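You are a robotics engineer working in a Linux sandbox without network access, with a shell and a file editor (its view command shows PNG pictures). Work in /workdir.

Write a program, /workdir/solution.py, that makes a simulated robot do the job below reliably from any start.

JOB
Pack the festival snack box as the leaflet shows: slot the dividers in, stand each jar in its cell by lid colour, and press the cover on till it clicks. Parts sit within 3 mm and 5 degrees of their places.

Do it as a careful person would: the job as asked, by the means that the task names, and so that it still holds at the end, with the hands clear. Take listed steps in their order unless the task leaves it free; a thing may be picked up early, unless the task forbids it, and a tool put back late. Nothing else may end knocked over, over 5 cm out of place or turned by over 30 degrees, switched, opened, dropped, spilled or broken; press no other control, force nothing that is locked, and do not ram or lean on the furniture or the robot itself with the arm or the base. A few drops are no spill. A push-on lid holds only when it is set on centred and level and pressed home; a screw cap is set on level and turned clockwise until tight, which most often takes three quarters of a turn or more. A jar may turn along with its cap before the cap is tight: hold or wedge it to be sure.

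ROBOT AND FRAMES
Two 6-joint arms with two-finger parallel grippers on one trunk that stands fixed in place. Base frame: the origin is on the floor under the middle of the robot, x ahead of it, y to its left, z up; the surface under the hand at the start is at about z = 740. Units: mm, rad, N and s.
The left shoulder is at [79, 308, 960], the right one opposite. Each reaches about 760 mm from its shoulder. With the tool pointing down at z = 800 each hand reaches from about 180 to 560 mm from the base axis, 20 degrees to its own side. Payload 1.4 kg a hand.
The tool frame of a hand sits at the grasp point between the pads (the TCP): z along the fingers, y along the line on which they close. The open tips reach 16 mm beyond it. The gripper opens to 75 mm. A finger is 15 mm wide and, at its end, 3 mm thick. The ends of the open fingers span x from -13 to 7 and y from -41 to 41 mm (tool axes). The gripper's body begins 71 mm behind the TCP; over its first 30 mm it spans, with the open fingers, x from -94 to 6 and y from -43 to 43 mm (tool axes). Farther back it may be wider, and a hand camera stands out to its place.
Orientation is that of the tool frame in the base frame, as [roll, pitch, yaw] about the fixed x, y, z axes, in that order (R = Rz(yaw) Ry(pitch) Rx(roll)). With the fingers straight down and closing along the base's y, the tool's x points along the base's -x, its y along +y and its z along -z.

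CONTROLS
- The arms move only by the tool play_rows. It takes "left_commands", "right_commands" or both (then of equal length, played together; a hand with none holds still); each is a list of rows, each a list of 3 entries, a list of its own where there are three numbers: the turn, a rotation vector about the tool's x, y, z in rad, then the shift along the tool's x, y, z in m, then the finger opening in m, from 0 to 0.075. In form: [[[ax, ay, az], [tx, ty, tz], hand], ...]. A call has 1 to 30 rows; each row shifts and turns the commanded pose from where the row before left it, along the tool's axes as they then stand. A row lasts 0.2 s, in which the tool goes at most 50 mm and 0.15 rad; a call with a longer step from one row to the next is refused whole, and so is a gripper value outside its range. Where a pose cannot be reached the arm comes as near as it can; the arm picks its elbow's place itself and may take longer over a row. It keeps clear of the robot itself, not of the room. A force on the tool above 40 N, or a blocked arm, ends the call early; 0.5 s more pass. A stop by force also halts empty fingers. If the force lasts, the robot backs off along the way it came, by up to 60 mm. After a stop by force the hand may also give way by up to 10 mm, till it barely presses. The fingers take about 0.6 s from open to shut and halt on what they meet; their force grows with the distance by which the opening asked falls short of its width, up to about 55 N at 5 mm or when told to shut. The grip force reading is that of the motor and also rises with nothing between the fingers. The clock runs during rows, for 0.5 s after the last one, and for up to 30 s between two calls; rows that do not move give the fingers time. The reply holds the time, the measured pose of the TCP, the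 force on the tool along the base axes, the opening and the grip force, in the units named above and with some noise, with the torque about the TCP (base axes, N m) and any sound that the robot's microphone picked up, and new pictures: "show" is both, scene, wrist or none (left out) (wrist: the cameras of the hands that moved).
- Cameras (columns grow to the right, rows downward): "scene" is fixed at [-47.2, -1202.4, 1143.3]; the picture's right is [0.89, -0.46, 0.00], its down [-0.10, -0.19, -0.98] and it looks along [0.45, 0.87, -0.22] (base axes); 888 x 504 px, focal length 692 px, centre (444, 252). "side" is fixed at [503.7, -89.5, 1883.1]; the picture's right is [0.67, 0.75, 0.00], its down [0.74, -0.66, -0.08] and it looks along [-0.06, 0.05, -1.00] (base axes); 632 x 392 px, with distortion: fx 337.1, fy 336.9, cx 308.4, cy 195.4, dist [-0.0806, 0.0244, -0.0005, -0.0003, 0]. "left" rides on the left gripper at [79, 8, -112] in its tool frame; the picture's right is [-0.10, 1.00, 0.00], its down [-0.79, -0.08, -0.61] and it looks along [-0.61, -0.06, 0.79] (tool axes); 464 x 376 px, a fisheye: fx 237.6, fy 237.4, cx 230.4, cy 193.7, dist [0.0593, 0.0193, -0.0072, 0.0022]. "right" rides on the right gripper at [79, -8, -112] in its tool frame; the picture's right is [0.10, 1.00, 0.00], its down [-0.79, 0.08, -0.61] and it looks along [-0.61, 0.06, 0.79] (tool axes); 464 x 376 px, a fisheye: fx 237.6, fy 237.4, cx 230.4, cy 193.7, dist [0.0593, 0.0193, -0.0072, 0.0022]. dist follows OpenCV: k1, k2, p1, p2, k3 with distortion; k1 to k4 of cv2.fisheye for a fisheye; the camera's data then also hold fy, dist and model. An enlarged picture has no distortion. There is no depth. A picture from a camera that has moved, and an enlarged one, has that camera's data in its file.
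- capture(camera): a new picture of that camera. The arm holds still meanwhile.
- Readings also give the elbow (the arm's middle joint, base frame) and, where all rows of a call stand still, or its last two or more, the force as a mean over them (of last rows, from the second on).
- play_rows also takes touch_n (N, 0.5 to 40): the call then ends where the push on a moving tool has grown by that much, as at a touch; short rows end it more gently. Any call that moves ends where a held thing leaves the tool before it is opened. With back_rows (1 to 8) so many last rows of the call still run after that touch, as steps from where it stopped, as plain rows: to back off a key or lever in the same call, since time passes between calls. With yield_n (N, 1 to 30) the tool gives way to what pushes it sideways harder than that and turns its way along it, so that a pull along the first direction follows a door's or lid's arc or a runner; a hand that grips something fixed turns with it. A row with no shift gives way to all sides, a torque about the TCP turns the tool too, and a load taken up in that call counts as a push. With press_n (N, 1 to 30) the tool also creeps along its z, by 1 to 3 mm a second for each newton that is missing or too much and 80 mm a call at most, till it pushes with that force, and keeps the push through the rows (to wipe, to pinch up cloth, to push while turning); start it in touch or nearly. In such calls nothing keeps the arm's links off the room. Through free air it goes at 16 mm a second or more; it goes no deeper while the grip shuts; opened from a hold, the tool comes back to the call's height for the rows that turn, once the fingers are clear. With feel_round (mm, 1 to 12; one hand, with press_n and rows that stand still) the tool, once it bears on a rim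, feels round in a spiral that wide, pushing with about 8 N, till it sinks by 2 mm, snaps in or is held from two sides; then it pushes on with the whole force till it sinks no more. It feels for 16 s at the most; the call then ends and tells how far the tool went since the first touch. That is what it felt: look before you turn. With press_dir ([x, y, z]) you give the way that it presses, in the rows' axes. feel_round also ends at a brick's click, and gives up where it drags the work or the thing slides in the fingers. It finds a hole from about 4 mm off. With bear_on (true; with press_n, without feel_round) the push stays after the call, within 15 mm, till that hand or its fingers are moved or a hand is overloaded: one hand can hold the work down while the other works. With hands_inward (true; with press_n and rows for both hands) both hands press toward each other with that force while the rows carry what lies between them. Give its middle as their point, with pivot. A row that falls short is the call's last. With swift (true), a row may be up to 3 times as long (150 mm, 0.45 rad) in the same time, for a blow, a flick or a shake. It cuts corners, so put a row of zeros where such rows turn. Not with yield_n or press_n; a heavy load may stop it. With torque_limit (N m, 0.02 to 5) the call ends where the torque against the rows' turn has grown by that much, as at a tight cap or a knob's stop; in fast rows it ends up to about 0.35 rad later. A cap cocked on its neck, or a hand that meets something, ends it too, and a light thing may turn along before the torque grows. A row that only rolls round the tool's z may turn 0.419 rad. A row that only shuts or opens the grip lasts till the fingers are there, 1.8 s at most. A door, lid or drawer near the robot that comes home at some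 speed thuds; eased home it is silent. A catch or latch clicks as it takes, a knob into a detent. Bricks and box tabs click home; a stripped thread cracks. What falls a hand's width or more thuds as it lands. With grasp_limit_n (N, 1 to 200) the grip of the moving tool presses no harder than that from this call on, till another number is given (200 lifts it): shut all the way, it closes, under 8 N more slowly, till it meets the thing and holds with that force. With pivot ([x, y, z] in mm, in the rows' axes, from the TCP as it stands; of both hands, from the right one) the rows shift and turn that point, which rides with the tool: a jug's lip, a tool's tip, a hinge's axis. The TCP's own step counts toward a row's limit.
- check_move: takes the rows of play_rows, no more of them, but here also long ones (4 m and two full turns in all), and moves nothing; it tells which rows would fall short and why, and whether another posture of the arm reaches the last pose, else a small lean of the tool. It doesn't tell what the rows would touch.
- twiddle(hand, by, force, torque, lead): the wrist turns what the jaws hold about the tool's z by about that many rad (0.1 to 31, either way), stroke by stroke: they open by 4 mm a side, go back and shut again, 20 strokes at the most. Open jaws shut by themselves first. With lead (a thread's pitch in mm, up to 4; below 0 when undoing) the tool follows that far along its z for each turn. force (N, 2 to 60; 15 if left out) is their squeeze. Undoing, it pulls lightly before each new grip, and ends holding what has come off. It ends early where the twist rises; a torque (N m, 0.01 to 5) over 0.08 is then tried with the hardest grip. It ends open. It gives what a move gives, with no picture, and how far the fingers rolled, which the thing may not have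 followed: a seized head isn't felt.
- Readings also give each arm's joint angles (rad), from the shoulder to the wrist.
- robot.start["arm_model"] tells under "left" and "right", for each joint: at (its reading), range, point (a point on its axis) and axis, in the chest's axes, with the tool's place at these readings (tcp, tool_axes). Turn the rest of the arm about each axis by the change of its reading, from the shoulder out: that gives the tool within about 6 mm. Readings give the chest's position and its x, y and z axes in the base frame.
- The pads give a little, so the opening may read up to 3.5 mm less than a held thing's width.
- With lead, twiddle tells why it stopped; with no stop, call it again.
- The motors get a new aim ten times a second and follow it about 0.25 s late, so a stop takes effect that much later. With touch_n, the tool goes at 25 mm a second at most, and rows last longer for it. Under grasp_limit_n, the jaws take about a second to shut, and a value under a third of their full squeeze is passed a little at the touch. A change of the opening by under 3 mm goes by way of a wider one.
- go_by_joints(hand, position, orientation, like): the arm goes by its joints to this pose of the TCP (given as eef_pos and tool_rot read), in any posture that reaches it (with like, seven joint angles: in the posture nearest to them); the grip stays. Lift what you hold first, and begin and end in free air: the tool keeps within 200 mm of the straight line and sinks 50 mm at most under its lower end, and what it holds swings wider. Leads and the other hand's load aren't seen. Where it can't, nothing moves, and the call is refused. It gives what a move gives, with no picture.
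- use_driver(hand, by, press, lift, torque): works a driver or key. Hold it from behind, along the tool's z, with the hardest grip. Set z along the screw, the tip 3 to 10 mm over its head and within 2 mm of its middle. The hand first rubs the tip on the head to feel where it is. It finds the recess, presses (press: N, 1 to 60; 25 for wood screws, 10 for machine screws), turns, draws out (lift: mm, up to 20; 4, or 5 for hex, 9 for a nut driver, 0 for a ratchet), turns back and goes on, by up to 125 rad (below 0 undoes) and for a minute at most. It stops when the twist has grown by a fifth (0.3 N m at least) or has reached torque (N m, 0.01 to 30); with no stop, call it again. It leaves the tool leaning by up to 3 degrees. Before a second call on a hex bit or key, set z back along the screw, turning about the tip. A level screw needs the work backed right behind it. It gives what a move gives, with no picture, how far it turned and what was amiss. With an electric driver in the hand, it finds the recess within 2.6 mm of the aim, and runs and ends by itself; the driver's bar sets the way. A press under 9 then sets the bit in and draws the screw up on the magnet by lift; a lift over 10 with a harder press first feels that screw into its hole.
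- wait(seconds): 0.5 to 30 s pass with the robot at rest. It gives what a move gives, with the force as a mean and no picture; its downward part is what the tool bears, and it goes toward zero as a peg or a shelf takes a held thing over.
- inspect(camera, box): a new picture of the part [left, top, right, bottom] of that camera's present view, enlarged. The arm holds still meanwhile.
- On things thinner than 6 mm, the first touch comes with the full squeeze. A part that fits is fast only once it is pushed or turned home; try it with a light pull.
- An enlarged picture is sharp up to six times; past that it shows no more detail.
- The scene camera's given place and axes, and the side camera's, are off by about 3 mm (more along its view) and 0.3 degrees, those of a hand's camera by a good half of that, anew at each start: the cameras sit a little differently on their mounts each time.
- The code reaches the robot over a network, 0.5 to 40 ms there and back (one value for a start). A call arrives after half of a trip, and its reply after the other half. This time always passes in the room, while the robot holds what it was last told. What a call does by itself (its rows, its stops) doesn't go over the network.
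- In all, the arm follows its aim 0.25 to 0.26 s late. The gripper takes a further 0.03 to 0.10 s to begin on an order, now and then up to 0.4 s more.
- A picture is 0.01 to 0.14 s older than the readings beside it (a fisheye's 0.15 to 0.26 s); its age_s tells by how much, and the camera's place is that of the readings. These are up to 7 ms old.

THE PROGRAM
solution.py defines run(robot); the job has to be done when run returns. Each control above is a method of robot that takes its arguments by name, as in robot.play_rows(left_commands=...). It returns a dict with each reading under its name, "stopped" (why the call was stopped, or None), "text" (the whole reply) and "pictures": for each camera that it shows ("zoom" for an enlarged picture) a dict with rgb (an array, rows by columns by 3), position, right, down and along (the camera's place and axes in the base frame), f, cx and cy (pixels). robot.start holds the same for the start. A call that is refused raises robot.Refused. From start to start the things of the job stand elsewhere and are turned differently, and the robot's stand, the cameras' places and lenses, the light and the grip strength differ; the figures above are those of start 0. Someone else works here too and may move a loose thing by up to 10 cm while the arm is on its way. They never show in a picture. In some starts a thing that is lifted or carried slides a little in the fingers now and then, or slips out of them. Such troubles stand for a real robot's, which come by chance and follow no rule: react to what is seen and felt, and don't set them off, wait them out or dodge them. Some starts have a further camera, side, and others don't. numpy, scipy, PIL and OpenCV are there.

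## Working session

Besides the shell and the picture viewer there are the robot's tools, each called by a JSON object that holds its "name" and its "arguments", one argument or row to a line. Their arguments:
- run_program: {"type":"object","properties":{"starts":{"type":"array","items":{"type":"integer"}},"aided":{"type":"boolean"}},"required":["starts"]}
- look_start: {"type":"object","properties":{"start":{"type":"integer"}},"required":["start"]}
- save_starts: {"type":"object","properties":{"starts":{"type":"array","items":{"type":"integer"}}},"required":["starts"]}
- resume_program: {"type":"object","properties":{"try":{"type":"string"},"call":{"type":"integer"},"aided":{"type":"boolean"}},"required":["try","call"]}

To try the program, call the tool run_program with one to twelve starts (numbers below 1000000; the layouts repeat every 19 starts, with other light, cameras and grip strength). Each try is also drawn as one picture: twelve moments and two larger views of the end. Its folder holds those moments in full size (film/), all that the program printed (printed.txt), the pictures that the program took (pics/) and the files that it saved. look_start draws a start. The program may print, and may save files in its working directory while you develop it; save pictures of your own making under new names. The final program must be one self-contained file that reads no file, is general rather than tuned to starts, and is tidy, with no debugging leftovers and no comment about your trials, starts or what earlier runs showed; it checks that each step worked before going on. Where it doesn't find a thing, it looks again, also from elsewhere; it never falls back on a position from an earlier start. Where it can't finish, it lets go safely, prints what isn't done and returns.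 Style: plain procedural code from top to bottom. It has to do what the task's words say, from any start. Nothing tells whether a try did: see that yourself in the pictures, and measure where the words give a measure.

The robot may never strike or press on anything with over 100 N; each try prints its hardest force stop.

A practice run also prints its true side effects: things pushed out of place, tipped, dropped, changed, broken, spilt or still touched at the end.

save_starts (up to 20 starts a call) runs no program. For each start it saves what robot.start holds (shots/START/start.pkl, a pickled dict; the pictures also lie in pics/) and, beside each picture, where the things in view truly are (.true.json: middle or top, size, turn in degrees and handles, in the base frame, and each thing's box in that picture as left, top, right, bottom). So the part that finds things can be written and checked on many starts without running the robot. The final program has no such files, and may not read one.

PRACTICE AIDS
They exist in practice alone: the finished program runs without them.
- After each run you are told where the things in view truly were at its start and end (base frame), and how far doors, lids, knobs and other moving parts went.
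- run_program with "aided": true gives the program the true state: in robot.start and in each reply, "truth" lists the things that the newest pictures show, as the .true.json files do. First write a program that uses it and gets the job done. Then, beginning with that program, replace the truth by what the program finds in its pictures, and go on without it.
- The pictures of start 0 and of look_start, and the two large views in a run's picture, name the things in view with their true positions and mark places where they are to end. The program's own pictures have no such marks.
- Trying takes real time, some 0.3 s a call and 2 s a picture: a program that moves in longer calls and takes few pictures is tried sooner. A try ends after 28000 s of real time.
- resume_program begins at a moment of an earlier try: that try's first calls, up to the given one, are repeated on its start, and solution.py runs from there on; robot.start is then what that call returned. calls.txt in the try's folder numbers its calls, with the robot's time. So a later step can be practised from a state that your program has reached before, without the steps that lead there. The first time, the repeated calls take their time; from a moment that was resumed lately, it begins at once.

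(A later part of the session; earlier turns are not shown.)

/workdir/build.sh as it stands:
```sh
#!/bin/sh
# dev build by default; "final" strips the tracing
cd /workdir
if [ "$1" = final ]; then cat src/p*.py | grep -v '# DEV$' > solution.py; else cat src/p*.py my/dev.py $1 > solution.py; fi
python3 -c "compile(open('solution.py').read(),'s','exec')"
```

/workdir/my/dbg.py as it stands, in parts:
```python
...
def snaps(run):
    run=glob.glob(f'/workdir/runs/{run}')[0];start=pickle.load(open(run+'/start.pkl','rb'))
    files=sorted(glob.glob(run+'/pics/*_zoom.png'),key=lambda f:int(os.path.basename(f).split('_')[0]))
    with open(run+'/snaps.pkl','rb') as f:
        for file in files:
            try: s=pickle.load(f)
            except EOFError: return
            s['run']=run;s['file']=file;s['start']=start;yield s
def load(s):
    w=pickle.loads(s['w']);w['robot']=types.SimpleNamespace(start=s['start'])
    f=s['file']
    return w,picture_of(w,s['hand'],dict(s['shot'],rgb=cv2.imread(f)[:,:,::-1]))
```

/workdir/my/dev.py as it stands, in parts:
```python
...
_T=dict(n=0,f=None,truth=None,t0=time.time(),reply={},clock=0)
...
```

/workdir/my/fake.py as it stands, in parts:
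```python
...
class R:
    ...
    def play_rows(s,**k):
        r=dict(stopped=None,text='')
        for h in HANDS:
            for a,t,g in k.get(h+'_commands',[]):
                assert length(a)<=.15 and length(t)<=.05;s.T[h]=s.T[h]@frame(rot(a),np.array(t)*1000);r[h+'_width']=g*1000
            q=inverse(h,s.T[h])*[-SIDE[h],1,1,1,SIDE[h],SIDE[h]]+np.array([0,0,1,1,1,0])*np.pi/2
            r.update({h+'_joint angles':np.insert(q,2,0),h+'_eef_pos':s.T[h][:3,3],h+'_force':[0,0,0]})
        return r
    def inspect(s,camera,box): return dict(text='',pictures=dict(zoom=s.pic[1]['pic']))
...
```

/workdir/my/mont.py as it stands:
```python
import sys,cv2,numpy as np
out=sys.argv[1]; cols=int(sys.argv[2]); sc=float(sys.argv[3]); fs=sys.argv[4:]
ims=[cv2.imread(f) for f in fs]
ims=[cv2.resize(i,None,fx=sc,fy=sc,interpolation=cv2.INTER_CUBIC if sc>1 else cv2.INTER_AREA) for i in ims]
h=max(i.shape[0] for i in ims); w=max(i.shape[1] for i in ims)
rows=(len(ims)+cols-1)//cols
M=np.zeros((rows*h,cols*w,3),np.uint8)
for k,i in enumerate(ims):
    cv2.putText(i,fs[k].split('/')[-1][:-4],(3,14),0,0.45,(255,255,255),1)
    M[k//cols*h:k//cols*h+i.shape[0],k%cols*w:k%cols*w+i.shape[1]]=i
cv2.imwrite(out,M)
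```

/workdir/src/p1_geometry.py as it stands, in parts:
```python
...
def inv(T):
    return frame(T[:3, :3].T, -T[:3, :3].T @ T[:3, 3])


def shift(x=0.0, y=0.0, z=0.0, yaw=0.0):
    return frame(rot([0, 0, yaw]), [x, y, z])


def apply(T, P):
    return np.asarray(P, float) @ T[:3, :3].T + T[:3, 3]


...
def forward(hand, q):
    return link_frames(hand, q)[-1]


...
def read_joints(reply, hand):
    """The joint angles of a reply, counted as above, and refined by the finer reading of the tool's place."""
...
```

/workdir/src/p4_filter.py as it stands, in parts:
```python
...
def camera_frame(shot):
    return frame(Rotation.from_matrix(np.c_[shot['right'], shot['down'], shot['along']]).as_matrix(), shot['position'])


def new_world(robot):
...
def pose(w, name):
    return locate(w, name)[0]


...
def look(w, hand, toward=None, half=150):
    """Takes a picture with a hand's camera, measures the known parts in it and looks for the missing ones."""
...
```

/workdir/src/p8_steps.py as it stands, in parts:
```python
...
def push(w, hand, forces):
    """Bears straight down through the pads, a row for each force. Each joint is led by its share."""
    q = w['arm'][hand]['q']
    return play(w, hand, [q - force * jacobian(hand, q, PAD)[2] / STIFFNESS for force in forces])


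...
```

```bash
cd /workdir && cat my/dbg.py my/show.py my/fake.py; tail -3 runs/017_start12/trace.txt | cut -c1-250;  tail -3 runs/017_start6/trace.txt | cut -c1-250; head -20 runs/017_start6/calls.txt
```

```text
import sys,pickle,time,glob,types,copy,os,json
for _f in sorted(glob.glob('/workdir/src/p*.py')): exec(compile(open(_f).read(),_f,'exec'))
np.set_printoptions(precision=2,suppress=True,linewidth=180)
def draw(pic,txt='',sc=1):
    im=np.ascontiguousarray(pic['rgb'][:,:,::-1].astype(np.uint8))
    if sc!=1: im=cv2.resize(im,None,fx=sc,fy=sc,interpolation=cv2.INTER_CUBIC)
    for name,seen,f,d in pic.get('fits',[]):
        if d is None: continue
        for p,g in zip(*d[:2]): cv2.circle(im,tuple(np.rint(((p+.5)*sc-.5)*16).astype(int)),14,((255,255,0) if seen else (0,0,0)) if g else (255,0,255),-1,cv2.LINE_AA,4)
    cv2.putText(im,txt,(3,im.shape[0]-8),0,.5,(255,255,255),1)
    return im
def mont(ims,cols=4,out='/workdir/my/a.png',sc=1):
    ims=list(ims);h=max(i.shape[0] for i in ims);W=max(i.shape[1] for i in ims)
    ims=[np.pad(i,((0,h-i.shape[0]),(0,W-i.shape[1]),(0,0))) for i in ims]
    while len(ims)%cols: ims.append(ims[0]*0)
    M=np.vstack([np.hstack(ims[i:i+cols]) for i in range(0,len(ims),cols)])
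    cv2.imwrite(out,cv2.resize(M,None,fx=sc,fy=sc,interpolation=cv2.INTER_AREA))
KIND={'long divider':'long','short divider':'short','boondi jar':'blue','laddu jar':'yellow','murukku jar':'green','chegodi jar':'red'}
def snaps(run):
    run=glob.glob(f'/workdir/runs/{run}')[0];start=pickle.load(open(run+'/start.pkl','rb'))
    files=sorted(glob.glob(run+'/pics/*_zoom.png'),key=lambda f:int(os.path.basename(f).split('_')[0]))
    with open(run+'/snaps.pkl','rb') as f:
        for file in files:
            try: s=pickle.load(f)
            except EOFError: return
            s['run']=run;s['file']=file;s['start']=start;yield s
def load(s):
    w=pickle.loads(s['w']);w['robot']=types.SimpleNamespace(start=s['start'])
    f=s['file']
    return w,picture_of(w,s['hand'],dict(s['shot'],rgb=cv2.imread(f)[:,:,::-1]))
exec(open('/workdir/my/dbg.py').read())
run=sys.argv[1];ns=list(map(int,sys.argv[2].split(',')));sc=float(sys.argv[3]) if len(sys.argv)>3 else 1;ims=[]
for s in snaps(run):
    if s['n'] in ns:
        w,pic=load(s)
        if len(sys.argv)<5: measure_all(w,pic)
        ims.append(draw(pic,str(s['n']),sc))
mont(ims,min(len(ims),int(4.1/sc)))
# a smoke test with a robot that follows its commands and shows one fixed picture
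import os;os.makedirs('/tmp/f',exist_ok=True);os.chdir('/tmp/f')
exec(open('/workdir/solution.py').read())
class R:
    Refused=KeyError
    def __init__(s):
        s.start=pickle.load(open('/workdir/shots/12/start.pkl','rb'));s.T={h:forward(h,read_joints(s.start,h)) for h in HANDS}
        s.pic=[m for m in pickle.load(open('/workdir/runs/004_start12/log.pkl','rb')) if m['kind']=='pic' and m['cam']=='right']
    def play_rows(s,**k):
        r=dict(stopped=None,text='')
        for h in HANDS:
            for a,t,g in k.get(h+'_commands',[]):
                assert length(a)<=.15 and length(t)<=.05;s.T[h]=s.T[h]@frame(rot(a),np.array(t)*1000);r[h+'_width']=g*1000
            q=inverse(h,s.T[h])*[-SIDE[h],1,1,1,SIDE[h],SIDE[h]]+np.array([0,0,1,1,1,0])*np.pi/2
            r.update({h+'_joint angles':np.insert(q,2,0),h+'_eef_pos':s.T[h][:3,3],h+'_force':[0,0,0]})
        return r
    def inspect(s,camera,box): return dict(text='',pictures=dict(zoom=s.pic[1]['pic']))
r=R();w=new_world(_Robot(r));print(find_box(w),pose(w,'box')[:3,3]);w["wanted"]={k:k for k in SHAPES};discover(w,look(w,"right"))
256 PUT short 2 False cost 0.9 lean 0.0 off [ 0.8 -0.2 40.8]
256 PACK FAILED
256 END real 1258 cpu 109
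874 PUT cover 17 False cost 0.7 lean 0 off [-1.1  0.8 15.3]
874 PACK FAILED
874 END real 3230 cpu 300
1 3.8 s play_rows
2 6.6 s play_rows
3 6.6 s inspect
4 10.2 s play_rows
5 10.2 s inspect
6 14.7 s play_rows
7 14.7 s inspect
8 21.1 s play_rows
9 21.1 s inspect
10 27.8 s play_rows
11 28.7 s play_rows
12 34.5 s play_rows
13 34.5 s inspect
14 39.0 s play_rows
15 39.0 s inspect
16 45.8 s play_rows
17 45.8 s inspect
18 51.6 s play_rows
19 51.7 s inspect
20 58.3 s play_rows
```

```bash
cd /workdir && grep -h "NOTE\|push" runs/01[1-7]*/trace.txt | grep -v "push 6" | cut -c1-200 | head -60; python3 my/show.py 017_start6 711,726 1 raw; cat runs/017_start6/printed.txt | tail -30 | cut -c1-400
```

```text
104 push 8 dq [ 0.   0.8  0.8  0.  -0.3 -0. ] lead [-0.   1.9  0.5 -0.2 -0.8  0.1] d [-5.6  2.9 -9.4] F [0.5 0.2 2. ]
106 push 0 dq [-0.  -0.1 -0.   0.1  0.  -0. ] lead [ 0.   0.1  0.  -0.1 -0.  -0. ] d [-0.9 -0.3 -0.5] F [-0.5  0.2  0.7]
160 push 8 dq [-0.   0.2  0.5 -0.6 -0.2  0. ] lead [ 0.   2.9  1.2  3.4 -0.5 -0.1] d [-0.5 -0.2 -3.8] F [0.5 1.4 3.8]
162 push 0 dq [ 0.  -0.2 -0.1 -0.   0.1 -0. ] lead [-0.   0.2  0.   0.1 -0.1  0. ] d [-0.2  0.7  0.2] F [-0.2  0.4  0.9]
201 push 8 dq [ 0.   0.1  0.  -0.  -0.3 -0.1] lead [-0.   2.8  1.6  1.9  0.  -0. ] d [ 0.4  0.3 -0.3] F [ 4.2 -1.1  6.3]
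203 push 0 dq [ 0.  -0.2 -0.  -0.   0.  -0. ] lead [-0.   0.2  0.1  0.  -0.   0. ] d [-0.4  0.8 -0.1] F [0.1 0.5 1.7]
240 push 8 dq [ 0.1  0.   0.1  0.  -0.1  0. ] lead [-0.1  2.7  1.4  1.1  0.1 -0. ] d [ 0.4 -0.6 -0.5] F [ 2.8 -0.8  6.3]
242 push 0 dq [ 0.1 -0.2 -0.1  0.   0.  -0. ] lead [-0.1  0.2  0.1 -0.  -0.   0. ] d [-0.4  1.3  0.2] F [ 0.5 -0.3  1.5]
1028 push 5 dq [-0.  -0.1  0.1  0.1 -0.  -0. ] lead [-0.   1.8  0.9  0.9 -0.  -0. ] d [ 1.3 -0.2  0.2] F [-2.   0.9  3.6]
1030 push 10 dq [-0.   0.1  0.   0.  -0.1 -0.1] lead [0.  3.4 2.  2.  0.1 0.1] d [-0.6 -0.1 -1. ] F [-1.1  0.2  7.1]
1032 push 15 dq [-0.1  0.2 -0.   0.2  0.  -0. ] lead [ 0.1  5.2  3.1  2.9  0.  -0.1] d [-1.3 -0.1 -1.5] F [-3.2  2.4 11.8]
1034 push 20 dq [-0.1  0.1  0.   0.1 -0.   0.1] lead [ 0.1  7.   4.1  3.8  0.  -0.2] d [-1.1 -0.2 -1.3] F [ 0.   0.4 17.9]
1036 push 25 dq [ 0.1 -0.   0.6 -0.2 -0.1 -0.1] lead [-0.1  8.9  4.4  4.9  0.1  0. ] d [-1.6  1.7 -2.8] F [-0.3 -0.6 21.5]
1038 push 30 dq [-0.   0.3  0.1 -0.  -0.1  0. ] lead [ 0.  10.2  6.   5.3  0.1 -0.1] d [-1.1 -0.  -3.1] F [ 1.9 -0.7 27.3]
1041 push 35 dq [-0.  -1.  -0.5 -0.3  0.2  0.1] lead [-0.   0.3  0.2 -0.  -0.   0. ] d [ 3.4 -1.5  8.8] F [ 0.1 -0.6  2.6]
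1043 push 0 dq [ 0.1 -0.3  0.5 -0.4  0.  -0. ] lead [-0.1  0.3 -0.5  0.4 -0.   0. ] d [1.2 0.9 0.2] F [ 3.6 -2.7  3.5]
87 push 8 dq [ 0.1  0.1  0.   0.1  0.1 -0.1] lead [-0.1  2.8  1.6  1.4 -0.5 -0.1] d [-0.2  1.1 -0.9] F [-0.5 -1.5  4.2]
89 push 0 dq [-0.  -0.2 -0.1 -0.1 -0.   0.1] lead [ 0.   0.2  0.1  0.1  0.  -0.1] d [ 0.4 -0.8  0.8] F [ 0.3  0.7 -0.6]
143 push 8 dq [-0.1  0.   0.1 -0.  -0.2 -0. ] lead [ 0.1  3.   1.5  2.  -0.6 -0. ] d [ 0.8  0.4 -0.5] F [ 0.2 -0.5  5. ]
145 push 0 dq [ 0.  -0.1 -0.1 -0.   0.1  0. ] lead [-0.   0.1  0.1  0.  -0.1 -0. ] d [0.3 0.9 0.2] F [-0.4  0.   1. ]
196 push 8 dq [ 0.2  0.1  0.   0.   0.  -0. ] lead [-0.2  2.7  1.4  0.4  0.3 -0. ] d [ 1.1  1.5 -0.4] F [-1.3  0.7  4.6]
198 push 0 dq [-0.  -0.2 -0.  -0.1 -0.   0. ] lead [ 0.   0.2 -0.   0.1 -0.  -0. ] d [-0.1 -0.6  0.3] F [ 0.4 -0.3  2. ]
230 push 8 dq [-0.1  0.   0.  -0.1  0.1 -0. ] lead [ 0.1  2.6  1.3 -0.4  0.5 -0. ] d [-0.5 -0.3 -0.4] F [ 1.8 -1.7  7.9]
232 push 0 dq [ 0.1 -0.1 -0.1  0.1 -0.1  0. ] lead [-0.1  0.1  0.1 -0.1  0.1 -0. ] d [0.9 0.8 0.3] F [-0.6  0.1  1.3]
767 push 5 dq [ 0.1 -0.1 -0.   0.2 -0.1 -0.1] lead [-0.1  1.8  1.   0.6  0.1  0.1] d [ 0.2 -0.7  0.7] F [-1.1  1.4  3.8]
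769 push 10 dq [ 0.1  0.1  0.  -0.  -0.1  0. ] lead [-0.1  3.3  2.   1.7  0.1 -0. ] d [ 0.5  0.8 -1. ] F [ 0.1 -0.1  8.2]
771 push 15 dq [-0.   0.1  0.1  0.   0.1  0. ] lead [ 0.   5.1  2.9  2.4 -0.1 -0. ] d [-1.  -0.1 -1.1] F [-2.9  1.3 13.5]
773 push 20 dq [ 0.1  0.1  0.1 -0.  -0.1 -0. ] lead [-0.1  6.8  3.9  3.2 -0.  -0. ] d [ 0.5  1.3 -1.3] F [ 0.4 -0.9 18.9]
775 push 25 dq [-0.   0.1  0.3  0.2 -0.  -0.1] lead [ 0.   8.5  4.6  3.7 -0.1 -0. ] d [-2.4  0.9 -2.5] F [-0.2 -0.9 23.6]
777 push 30 dq [-0.   0.6  0.1 -0.  -0.   0. ] lead [ 0.   9.7  5.8  4.2 -0.1 -0.1] d [-1.3  0.9 -5.3] F [ 0.6  0.2 28.2]
780 push 35 dq [-0.1 -1.1 -0.6 -0.1  0.1  0.1] lead [ 0.   0.4  0.1  0.  -0.1 -0. ] d [ 3.1 -3.4 10.4] F [-0.2 -1.   1.4]
782 push 0 dq [-0.1 -0.  -0.  -0.   0.  -0. ] lead [ 0.1  0.   0.   0.  -0.   0. ] d [-0.6 -1.  -0. ] F [-0.4 -0.4  0.2]
712 push 8 d [-0.3  1.6 -0.5] F [-1.1 -1.   4.2]
713 push 12 d [-1.  -0.  -1.4] F [-0.5 -0.9  8. ]
714 push 16 d [-1.3  1.3 -1.5] F [-0.9 -1.1 13.3]
715 push 20 d [-1.3 -0.6 -2.1] F [-0.2 -1.3 16.8]
718 push 25 d [ 2.7 -2.7  4.2] F [-1.  -0.3  2.7]
721 push 30 d [0.1 0.7 0. ] F [-0.3 -1.4  2.1]
722 push 8 d [-0.6 -1.4  0. ] F [-1.2 -0.2 -2.1]
781 push 8 d [ 0.   0.5 -0.2] F [-0.9  0.1  4.2]
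782 push 12 d [-1.2  0.2 -1.8] F [ 0.4 -0.4  8.5]
783 push 16 d [-0.9  1.3 -2.2] F [ 0.6  0.1 12. ]
784 push 20 d [-0.6  0.6 -1.4] F [ 0.8 -0.1 17.6]
787 push 25 d [ 2.6 -2.5  4.2] F [-1.3  0.3  1.7]
790 push 30 d [ 0.1  0.5 -0.1] F [ 0.4 -1.   3.4]
791 push 8 d [-1.2 -2.5 -0.2] F [-1.9  0.5 -2.8]
failed short
failed short
failed yellow
failed cover
```

View /workdir/my/a.png

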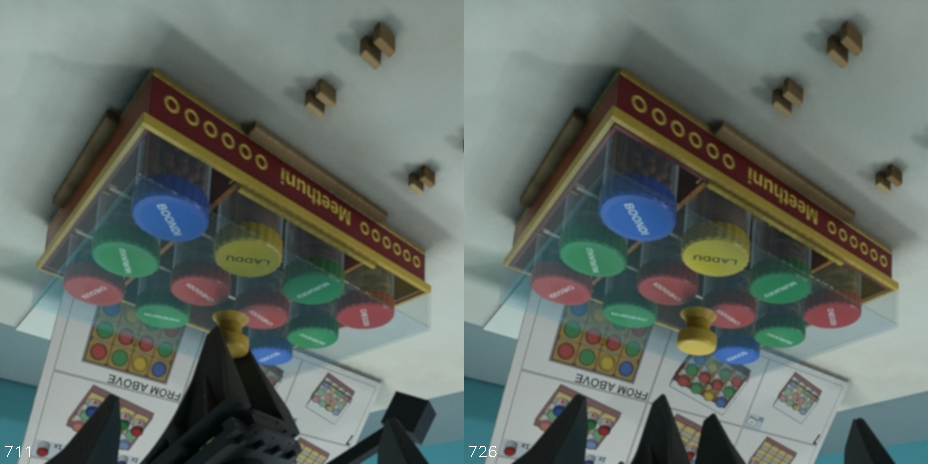

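```bash
cd /workdir
cat >> my/dev.py <<'E'
def _resume(robot,run,n):
    """the world as it was at the look with call number n (before that look was taken in)"""
    with open(f'/workdir/runs/{run}/snaps.pkl','rb') as f:
        while True:
            s=pickle.load(f)
            if s['n']==n: break
    w=pickle.loads(s['w']);w['robot']=robot;robot.start=pickle.load(open(f'/workdir/runs/{run}/start.pkl','rb'))
    pickle.dump(robot.start,open('start.pkl','wb'));_T['n']=n
    for k,v in new_world(robot).items(): w.setdefault(k,v)
    return w
E
cat > my/x8.py <<'E'
def _run(robot):
    w=_resume(robot,'017_start6',711);hand='left';name='cover 17';_T['name']=name
    w['wanted']={n:k for n,k in w['kind'].items()}
    place=shift(z=25);_T['goal']=pose(w,'box')@place;_T['place']=place
    still=[[[0,0,0],[0,0,0],0.0]]
    R=forward(hand,w['arm'][hand]['q'])[:3,:3]
    d=(R.T@[0,0,-1]).round(3).tolist()
    for f in (10,15,20,25,30,30):
        r=robot.play_rows(left_commands=still*20,press_n=f,bear_on=True)
        print(f,r['text'].replace('\n',' | ')[:900])
        w['arm'][hand]['q']=read_joints(r,hand)
        look(w,'right',apply(pose(w,'box'),[-90,-60,30]),45)
E
./build.sh my/x8.py
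```

```text
(no output)
```

{"name": "resume_program", "arguments": {
  "try": "017_start6",
  "call": 711,
  "aided": true
}}

```text
start 6: the program ran to its end; ended at 1669 s after 12 calls; force stops 0; side effects: gift cover is still touched; picture: runs/018_start6/film.png
truly, at the start (base frame, mm): long divider middle [392.0, 50.0, 766.0], turned -90.0 degrees; long divider middle [430.0, 50.0, 766.0], turned -90.0 degrees; short divider middle [382.0, 330.0, 766.0], turned -90.0 degrees; short divider middle [417.0, 330.0, 766.0], turned -90.0 degrees; short divider middle [452.0, 330.0, 766.0], turned -90.0 degrees; boondi jar middle [484.0, -298.0, 778.0], turned 4.0 degrees; laddu jar middle [667.0, -167.0, 778.0], turned 30.0 degrees; murukku jar middle [422.0, -200.0, 778.0], turned -90.0 degrees; chegodi jar middle [568.0, -265.0, 778.0], turned -108.0 degrees; murukku jar middle [483.0, -140.0, 778.0], turned 93.0 degrees; chegodi jar middle [384.0, -382.0, 778.0], turned -51.0 degrees; chegodi jar middle [602.0, -200.0, 778.0], turned -90.0 degrees; murukku jar middle [458.0, -383.0, 778.0], turned -95.0 degrees; chegodi jar middle [422.0, -125.0, 778.0], turned -90.0 degrees; murukku jar middle [642.0, -337.0, 778.0], turned 167.0 degrees; laddu jar middle [422.0, -275.0, 778.0], turned -90.0 degrees
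truly, at the end (base frame, mm): long divider middle [598.0, 48.0, 770.0], turned -90.0 degrees; long divider middle [540.0, 48.0, 770.0], turned -90.0 degrees; short divider middle [382.0, 330.0, 766.0], turned -90.0 degrees; short divider middle [569.0, 106.0, 770.0], turned 180.0 degrees; short divider middle [568.0, -10.0, 770.0], turned 180.0 degrees; boondi jar middle [510.0, -38.0, 782.0], turned 50.0 degrees; laddu jar middle [667.0, -167.0, 778.0], turned 30.0 degrees; murukku jar middle [570.0, 135.0, 782.0], turned -89.0 degrees; chegodi jar middle [569.0, 20.0, 782.0], turned -107.0 degrees; murukku jar middle [627.0, 19.0, 782.0], turned 110.0 degrees; chegodi jar middle [512.0, 136.0, 782.0], turned 55.0 degrees; chegodi jar middle [627.0, -39.0, 782.0], turned -14.0 degrees; murukku jar middle [510.0, 77.0, 782.0], turned -3.0 degrees; chegodi jar middle [570.0, 78.0, 782.0], turned -104.0 degrees; murukku jar middle [569.0, -40.0, 782.0], turned -147.0 degrees; laddu jar middle [511.0, 20.0, 782.0], turned -58.0 degrees
torque: [-0.07, -0.04, 0.03] | left_width: 28.8 | left_grasp_force: 60.3 | left_joint angles: [0.452, 1.122, 0.0, 0.663, 0.949, 1.618, 0.251] | left_elbow: [292.1, 186.9, 1073.9] | right_eef_pos: [364.0, -84.2, 966.0] | right_tool_rot: [3.133, 0.707, -2.538] | right_force: [0.4, -0.5, 0.0] | right_mean force: [0.6, 0.26, 0.19] | right_wrist_torque: [-0.04, 0.03, 0.03] | right_width: 74.9 | right_grasp_force: 0.0 | right_joint angles: [0.616, -0.066, 0.0, 2.061, 0.44, 1.571, 0.009] | right_elbow: [62.0, -299.2, 1222.8] | left joints allow a turn about the tool's z of: [2.269, -1.745] | chest position: [-0.5, -0.0, 959.9] | chest axes: [[1.0, 0.0, 0.0007], [0.0, 1.0, -0.0001], [-0.000
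30 clock: 1664.4 | left_eef_pos: [568.5, 50.0, 842.2] | left_tool_rot: [-3.086, 0.379, 2.962] | left_force: [-18.8, 7.0, 23.5] | left_mean force: [-18.95, 7.32, 22.29] | left_still pressing with: 30 | left_wrist_torque: [0.13, 0.09, 0.29] | left_width: 28.8 | left_grasp_force: 59.9 | left_joint angles: [0.45, 1.199, 0.0, 0.51, 1.051, 1.616, 0.251] | left_elbow: [299.1, 184.1, 1056.1] | right_eef_pos: [364.0, -84.2, 966.0] | right_tool_rot: [3.133, 0.707, -2.539] | right_force: [1.5, 0.4, 0.2] | right_mean force: [0.68, 0.36, 0.23] | right_wrist_torque: [-0.05, 0.0, 0.01] | right_width: 74.9 | right_grasp_force: 0.0 | right_joint angles: [0.616, -0.068, 0.0, 2.061, 0.44, 1.571, 0.01] | right_elbow: [62.0, -299.2, 1222.8] | left joints allow a turn about the tool's z of: [2.269, -1.745] | chest position: [-0.7, -0.0, 959.9] | chest axes: [[1.0, 0.0, 0.0009], [0.0, 1.0, -0.0001], [-0.0009, 0.0
30 clock: 1669.4 | left_eef_pos: [568.7, 49.9, 842.0] | left_tool_rot: [-3.086, 0.375, 2.962] | left_force: [-18.8, 6.6, 24.5] | left_mean force: [-17.73, 5.98, 24.32] | left_still pressing with: 30 | left_wrist_torque: [0.16, 0.08, 0.31] | left_width: 28.8 | left_grasp_force: 60.2 | left_joint angles: [0.45, 1.22, 0.0, 0.469, 1.077, 1.616, 0.251] | left_elbow: [300.9, 183.1, 1050.8] | right_eef_pos: [363.9, -84.2, 966.1] | right_tool_rot: [3.133, 0.707, -2.539] | right_force: [0.6, 1.3, 0.2] | right_mean force: [0.52, 0.29, 0.07] | right_wrist_torque: [-0.04, -0.01, 0.01] | right_width: 74.9 | right_grasp_force: 0.0 | right_joint angles: [0.616, -0.068, 0.0, 2.061, 0.44, 1.571, 0.01] | right_elbow: [62.0, -299.2, 1222.8] | left joints allow a turn about the tool's z of: [2.269, -1.745] | chest position: [-0.7, -0.0, 959.9] | chest axes: [[1.0, 0.0, 0.0009], [0.0, 1.0, -0.0001], [-0.0009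, 0
```

```bash
cd /workdir && cut -c1-260 runs/018_start6/printed.txt; cat runs/018_start6/trace.txt | cut -c1-250; ls runs/018_start6/pics | tail; python3 my/mont.py my/a.png 3 0.9 $(ls runs/018_start6/pics/*zoom.png | tail -6)
```

```text
10 clock: 1644.8 | left_eef_pos: [566.2, 50.9, 845.8] | left_tool_rot: [-3.065, 0.47, 2.971] | left_force: [-11.7, 3.0, 7.4] | left_mean force: [-10.66, 3.68, 5.12] | left_still pressing with: 10 | left_wrist_torque: [0.03, -0.03, 0.08] | left_width: 28.8 | le
15 clock: 1649.7 | left_eef_pos: [566.9, 50.5, 845.1] | left_tool_rot: [-3.068, 0.452, 2.969] | left_force: [-13.2, 5.2, 10.7] | left_mean force: [-13.55, 5.17, 9.67] | left_still pressing with: 15 | left_wrist_torque: [0.05, 0.02, 0.06] | left_width: 28.8 | l
20 clock: 1654.5 | left_eef_pos: [567.9, 50.0, 844.3] | left_tool_rot: [-3.073, 0.431, 2.967] | left_force: [-15.2, 6.1, 15.5] | left_mean force: [-15.45, 6.05, 13.91] | left_still pressing with: 20 | left_wrist_torque: [0.04, -0.01, 0.07] | left_width: 28.8 |
25 clock: 1659.5 | left_eef_pos: [568.0, 50.2, 842.9] | left_tool_rot: [-3.081, 0.405, 2.963] | left_force: [-17.5, 6.6, 19.7] | left_mean force: [-17.55, 7.18, 17.99] | left_still pressing with: 25 | left_wrist_torque: [-0.07, -0.04, 0.03] | left_width: 28.8 
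30 clock: 1664.4 | left_eef_pos: [568.5, 50.0, 842.2] | left_tool_rot: [-3.086, 0.379, 2.962] | left_force: [-18.8, 7.0, 23.5] | left_mean force: [-18.95, 7.32, 22.29] | left_still pressing with: 30 | left_wrist_torque: [0.13, 0.09, 0.29] | left_width: 28.8 | 
30 clock: 1669.4 | left_eef_pos: [568.7, 49.9, 842.0] | left_tool_rot: [-3.086, 0.375, 2.962] | left_force: [-18.8, 6.6, 24.5] | left_mean force: [-17.73, 5.98, 24.32] | left_still pressing with: 30 | left_wrist_torque: [0.16, 0.08, 0.31] | left_width: 28.8 | 
713 look r box!:0.18/82 blue5:0.87/39/z4 yellow6:0.78/37/z4 short4!:0.25/16 green14!:0.58/19 long1!:0.38/13 red10!:0.19/16 cover17:0.79/110 | at [ 1.7  0.2 41.2] tilt[-1.7  0. ] off[1.3 0.2 2.2] pad[ 0.2 -0.7 58.1]
715 look r box!:0.27/67 blue5:0.85/39/z4 yellow6:0.73/37/z4 short4!:0.19/16 green14!:0.42/19 long1!:0.43/14 red10!:0.00/16 cover17:0.65/124 | at [ 1.6  0.1 40.5] tilt[-2.6  0.3] off[1.  0.1 1.5] pad[ 0.3 -0.8 58.1]
717 look r box!:0.26/66/z4 blue5:0.76/38/z5 yellow6!:0.50/38/z5 green9!:0.45/22 green14!:0.42/19 short4!:0.33/15 long1!:0.00/13 red10!:0.00/16 cover17!:0.44/132 cover17:0.67/87 | at [ 2.7 -0.2 41.6] tilt[-1.1 -0. ] off[ 2.4 -0.2  2.6] pad[ 1.4 -1.2 5
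719 look r box!:0.35/84/z6 blue5:0.62/37/z5 yellow6!:0.22/37 green9!:0.43/21 green14!:0.33/18 short4!:0.29/17 long1!:0.00/13 red10!:0.00/16 cover17!:0.38/149 cover17:0.64/80 | at [ 3.   0.3 41.7] tilt[ 0.4 -0.1] off[3.1 0.2 2.7] pad[ 2.2 -1.5 54.4]
721 look r box!:0.00/78 blue5!:0.39/38/z4 yellow6!:0.19/36 green9!:0.48/21 green14!:0.21/19 short4!:0.38/16 long1!:0.00/13 red10!:0.00/17 cover17:0.74/110 | at [ 3.2  0.3 41.5] tilt[-0.1  0.1] off[3.2 0.3 2.5] pad[ 2.1 -1.5 53.9]
723 look r box!:0.01/82 blue5!:0.23/40 yellow6!:0.17/36 green9!:0.29/24 green14!:0.21/19 short4!:0.00/16 long1!:0.00/13 red10!:0.00/17 cover17:0.74/111/z3 | at [ 3.6  0.2 41.4] tilt[0.1 0.2] off[3.6 0.3 2.4] pad[ 2.1 -1.6 53.8]
723 END real 1384 cpu 4
776_zoom.json
776_zoom.png
778_zoom.json
778_zoom.png
780_zoom.json
780_zoom.png
782_zoom.json
782_zoom.png
784_zoom.json
784_zoom.png
```

View /workdir/my/a.png

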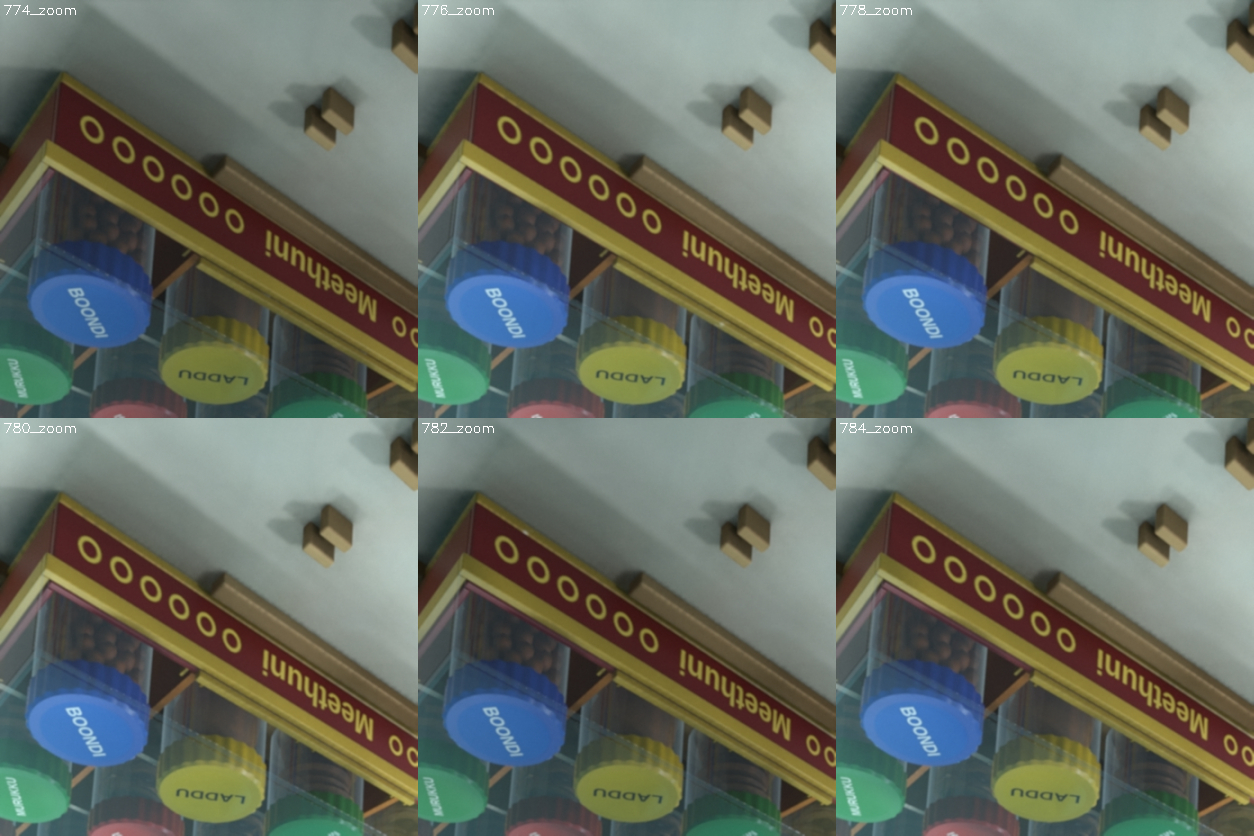

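```bash
cd /workdir && awk '$1>=726 && $1<=748' runs/017_start6/trace.txt | grep -v discover | cut -c1-230; python3 my/show.py 017_start6 729,731,736,737 1 raw; grep -rh "sound\|click" runs/*/printed.txt runs/*/trace.txt | cut -c1-300 | head
```

```text
726 look r box!:0.43/132 short4!:0.32/19 long1!:0.35/17 red10!:0.58/38 cover17:0.64/343 red8!:0.46/26 long0!:0.35/17 | at [ 0.1  0.1 41.3] tilt[-0.2 -0.2] off[0.1 0.  2.3]
726 PUT cover 17 False cost 0.7 lean 0 off [0.1 0.  2.3]
726 == TAKE cover 17 left [571.  60. 844.] tilt 29 heading -29 t 1662.3
727 move r 22 [ 190. -500.  980.] err [-1.3  1.2  0.3] [-0.1 -0.1  0. ] F [-0.  2. -1.] w 74.9
728 move l 6 [571.  60. 899.] err [-0.3 -1.   1.3] [ 0.1 -0.2 -0. ] F [-5.  1. -2.] w 74.6
729 look l box!:0.34/128 cover17:0.75/158 green7!:0.56/36 short2!:0.16/130 short2!:0.02/53 short2!:0.25/36 short2!:0.14/90 | at [ 0.2 -0.1 41.1] tilt[-0.1 -0.2] off[ 0.1 -0.1  2.1]
730 move l 8 [571.  60. 844.] err [ 1.7 -1.   1.9] [-0.  -0.5 -0.1] F [-0.  0.  1.] w 54.7
731 settle l True 1 [2.1 2. ] [0.7 0.8]
732 look l box!:0.14/102 red11!:0.56/18 cover17:0.79/87 long1!:0.40/50 long0!:0.33/21 | at [ 0.3 -0.1 41. ] tilt[-0.1 -0.2] off[ 0.2 -0.2  2. ]
733 gap 0.0 28.6 59.5 moved [0.1 0.1 0.1]
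734 move l 5 [569.  58. 891.] err [ 0.1  0.3 -4.9] [0.1 0.3 0.1] F [ 0. -0. -4.] w 28.6
735 move r 21 [386. -63. 995.] err [-3.7  3.4  0.4] [0.9 0.8 1. ] F [-2. -2. -1.] w 74.9
736 look l box:0.45/131 cover17:0.84/230 long1!:0.44/61 | at [-0.5 -1.9 82.8] tilt[1.9 1.3] off[ 0.  -1.5 43.8] pad[-1.   0.9 57.8]
737 look r box:0.59/190 cover17:0.57/456 short4!:0.42/19 | at [-0.4 -1.6 83.2] tilt[1.7 1.3] off[ 0.  -1.3 44.2] pad[-1.2  0.8 57.4]
738 move l 4 [568.  59. 889.] err [-0.3 -2.9 -1. ] [-0.3 -0.   0. ] F [ 1.  0. -4.] w 28.6
739 settle l True 2 [1.9 4.1] [1.3 1.5]
740 look l box!:0.42/132 cover17!:0.70/234/z5 cover17:0.84/236 red11!:0.60/10 long1!:0.44/63 green7!:0.54/37 short2!:0.00/10 short2!:0.00/19 | at [-0.  -0.8 84.3] tilt[1.8 1.3] off[ 0.4 -0.5 45.3] pad[-0.5  0.4 59.3]
741 look r box:0.57/192 cover17!:0.45/458 cover17:0.48/462 short4!:0.42/19 | at [-0.3 -0.5 85. ] tilt[1.8 1.3] off[ 0.2 -0.2 46. ] pad[-0.3  0.1 58.7]
742 look l box!:0.40/133 cover17:0.82/236 long1!:0.44/63 green7!:0.54/37 short2!:0.00/10 short2!:0.00/85 | at [ 0.2 -0.6 84.7] tilt[1.8 1.3] off[ 0.6 -0.3 45.7] pad[-0.7  0.2 58.9]
743 look r box:0.56/192 cover17:0.47/459 short4!:0.42/19 | at [ 0.2 -0.5 84.9] tilt[1.8 1.3] off[ 0.6 -0.2 45.9] pad[-0.7  0.1 58.8]
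744 move l 16 [566.  56. 863.] err [-1.3  1.4 -5. ] [0.1 0.3 0.5] F [-0.  1. -2.] w 28.6
745 move l 5 [566.  56. 863.] err [-1.5  0.8 -2.5] [0.1 0.3 0.1] F [-2.  2. -2.] w 28.6
747 settle l True 4 [ 3.2 26.1] [0.4 2.4]
748 look l box!:0.24/143 red11!:0.56/16 cover17:0.73/154 long1!:0.38/50 long0!:0.43/35 red13!:0.90/10 | at [-1.9 -1.  56.5] tilt[2.  1.6] off[-1.4 -0.6 17.5] pad[-0.8  0.1 58.9]
```

View /workdir/my/a.png

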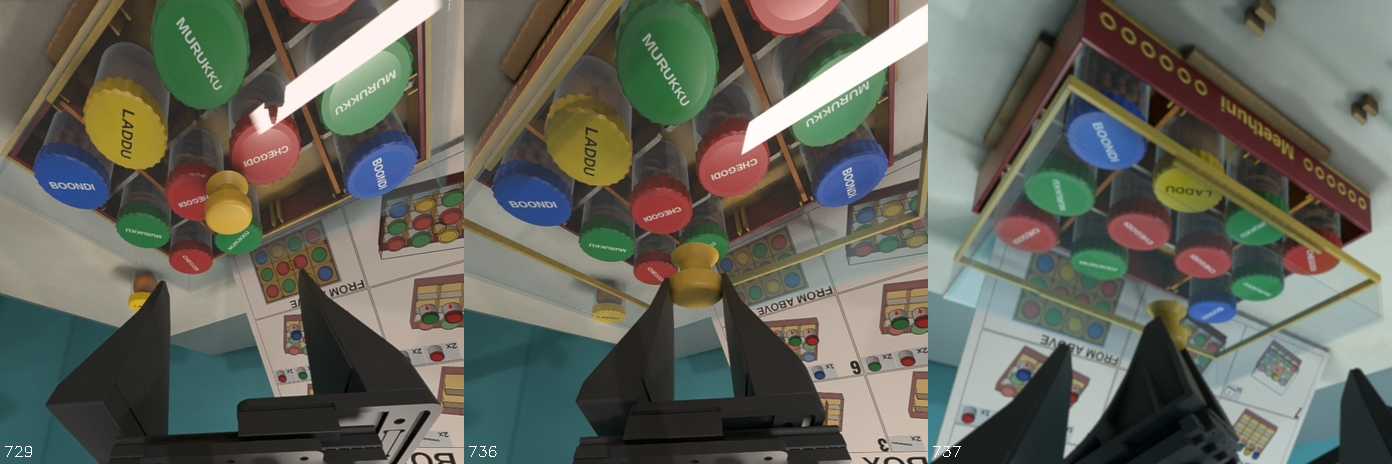

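```bash
cd /workdir && python3 - <<'E'
import pickle,collections
names=collections.Counter()
for run in ('018_start6','017_start6'):
  with open(f'runs/{run}/snaps.pkl','rb') as f:
    while True:
        try: s=pickle.load(f)
        except EOFError: break
        for t in s['truth'] or []: names[t['name']]+=1
print(names); print(s['truth'][:2])
E
cat > my/x8.py <<'E'
def _scene(robot,pt,half=22):
    s=robot.start['pictures']['scene'];P=apply(inv(camera_frame(s)),pt);u,v=(P[:2]/P[2]*s['f']+[s['cx'],s['cy']]).astype(int).tolist()
    return robot.inspect(camera='scene',box=[u-74,v-42,u+74,v+42])
def _run(robot):
    w=_resume(robot,'017_start6',711);hand='left';name='cover 17';_T['name']=name
    w['wanted']={n:k for n,k in w['kind'].items()}
    place=shift(z=25);_T['goal']=pose(w,'box')@place;_T['place']=place
    pt=[567,50,785]
    _scene(robot,pt)
    for f in (6,12,20):
        push(w,hand,[f-3,f,f]);_scene(robot,pt)
    for f in (28,36,42):
        push(w,hand,[20,f-4,f,f,f,f,f,20,12]);print(f,_T['reply']['stopped'],[k for k in _T['reply'] if 'left' not in k and 'right' not in k]);_scene(robot,pt)
    push(w,hand,[6,0]);_scene(robot,pt)
    for f in (-4,-8):
        push(w,hand,[f/2,f,f]);_scene(robot,pt)
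E
./build.sh my/x8.py
```

```text
Counter({'murukku jar': 1388, 'chegodi jar': 1388, 'short divider': 1041, 'long divider': 694, 'laddu jar': 694, 'boondi jar': 347})
[{'name': 'long divider', 'centre': [597.0, 49.0, 770.0], 'size': [231.0, 3.0, 28.0], 'yaw': -90.0, 'tilt': 0, 'foot_top_z': [756.0, 784.0]}, {'name': 'long divider', 'centre': [539.0, 49.0, 770.0], 'size': [231.0, 3.0, 28.0], 'yaw': -90.0, 'tilt': 0, 'foot_top_z': [756.0, 784.0]}]
```

{"name": "resume_program", "arguments": {
  "try": "017_start6",
  "call": 711,
  "aided": true
}}

```text
start 6: the program ran to its end; ended at 1661 s after 23 calls; force stops 0; side effects: gift cover is still touched; picture: runs/019_start6/film.png
truly, at the start (base frame, mm): long divider middle [392.0, 50.0, 766.0], turned -90.0 degrees; long divider middle [430.0, 50.0, 766.0], turned -90.0 degrees; short divider middle [382.0, 330.0, 766.0], turned -90.0 degrees; short divider middle [417.0, 330.0, 766.0], turned -90.0 degrees; short divider middle [452.0, 330.0, 766.0], turned -90.0 degrees; boondi jar middle [484.0, -298.0, 778.0], turned 4.0 degrees; laddu jar middle [667.0, -167.0, 778.0], turned 30.0 degrees; murukku jar middle [422.0, -200.0, 778.0], turned -90.0 degrees; chegodi jar middle [568.0, -265.0, 778.0], turned -108.0 degrees; murukku jar middle [483.0, -140.0, 778.0], turned 93.0 degrees; chegodi jar middle [384.0, -382.0, 778.0], turned -51.0 degrees; chegodi jar middle [602.0, -200.0, 778.0], turned -90.0 degrees; murukku jar middle [458.0, -383.0, 778.0], turned -95.0 degrees; chegodi jar middle [422.0, -125.0, 778.0], turned -90.0 degrees; murukku jar middle [642.0, -337.0, 778.0], turned 167.0 degrees; laddu jar middle [422.0, -275.0, 778.0], turned -90.0 degrees
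truly, at the end (base frame, mm): long divider middle [596.0, 48.0, 770.0], turned -90.0 degrees; long divider middle [538.0, 49.0, 770.0], turned -90.0 degrees; short divider middle [382.0, 330.0, 766.0], turned -90.0 degrees; short divider middle [567.0, 106.0, 770.0], turned 180.0 degrees; short divider middle [566.0, -9.0, 770.0], turned 180.0 degrees; boondi jar middle [507.0, -38.0, 782.0], turned 50.0 degrees; laddu jar middle [667.0, -167.0, 778.0], turned 30.0 degrees; murukku jar middle [568.0, 135.0, 782.0], turned -89.0 degrees; chegodi jar middle [567.0, 20.0, 782.0], turned -107.0 degrees; murukku jar middle [625.0, 19.0, 782.0], turned 110.0 degrees; chegodi jar middle [510.0, 136.0, 782.0], turned 55.0 degrees; chegodi jar middle [625.0, -39.0, 782.0], turned -14.0 degrees; murukku jar middle [508.0, 77.0, 782.0], turned -3.0 degrees; chegodi jar middle [567.0, 78.0, 782.0], turned -104.0 degrees; murukku jar middle [567.0, -39.0, 782.0], turned -147.0 degrees; laddu jar middle [509.0, 20.0, 782.0], turned -58.0 degrees
28 None ['stopped', 'text', 'clock', 'chest position', 'chest axes', 'truth', 'pictures']
36 None ['stopped', 'text', 'clock', 'chest position', 'chest axes', 'stops so far', 'truth', 'pictures']
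42 None ['stopped', 'text', 'clock', 'chest position', 'chest axes', 'stops so far', 'truth', 'pictures']
```

```bash
cd /workdir && cat runs/019_start6/trace.txt | cut -c1-250; ls runs/019_start6/pics/*zoom.png | tail -10; python3 my/mont.py my/a.png 2 0.8 $(ls runs/019_start6/pics/*zoom.png | tail -10 | sed -n '1p;3p;4p;5p;7p;10p')
```

```text
713 push 6 d [-0.1  1.4  0. ] F [-0.7  0.6  2.8]
715 push 12 d [-1.2  0.6 -2. ] F [-2.9  0.2  7.6]
717 push 20 d [-2.3  0.2 -3.6] F [ 0.7 -1.5 16.9]
719 push 28 d [ 1.7 -1.4  2.3] F [-0.7  0.   8.6]
721 STOP stopped in row 6 (left hand): the arm was blocked; the commanded pose is now the measured one
723 push 36 d [ 0.8 -1.   1.8] F [ 0.9 -0.6  3. ]
725 STOP stopped in row 8 (left hand): the arm was blocked; the commanded pose is now the measured one
727 push 42 d [0.  0.2 0.1] F [-1.8  0.9  0.2]
729 push 6 d [-0.9 -1.3  0.1] F [ 1.6 -0.2 -1. ]
731 push -2.0 d [ 0.5 -0.1  0.3] F [ 2.9 -1.6 -5. ]
733 push -4.0 d [1.3 0.2 6.8] F [-0.9  1.1 -5.3]
734 END real 35 cpu 1
runs/019_start6/pics/774_zoom.png
runs/019_start6/pics/776_zoom.png
runs/019_start6/pics/778_zoom.png
runs/019_start6/pics/780_zoom.png
runs/019_start6/pics/782_zoom.png
runs/019_start6/pics/786_zoom.png
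runs/019_start6/pics/790_zoom.png
runs/019_start6/pics/792_zoom.png
runs/019_start6/pics/794_zoom.png
runs/019_start6/pics/796_zoom.png
```

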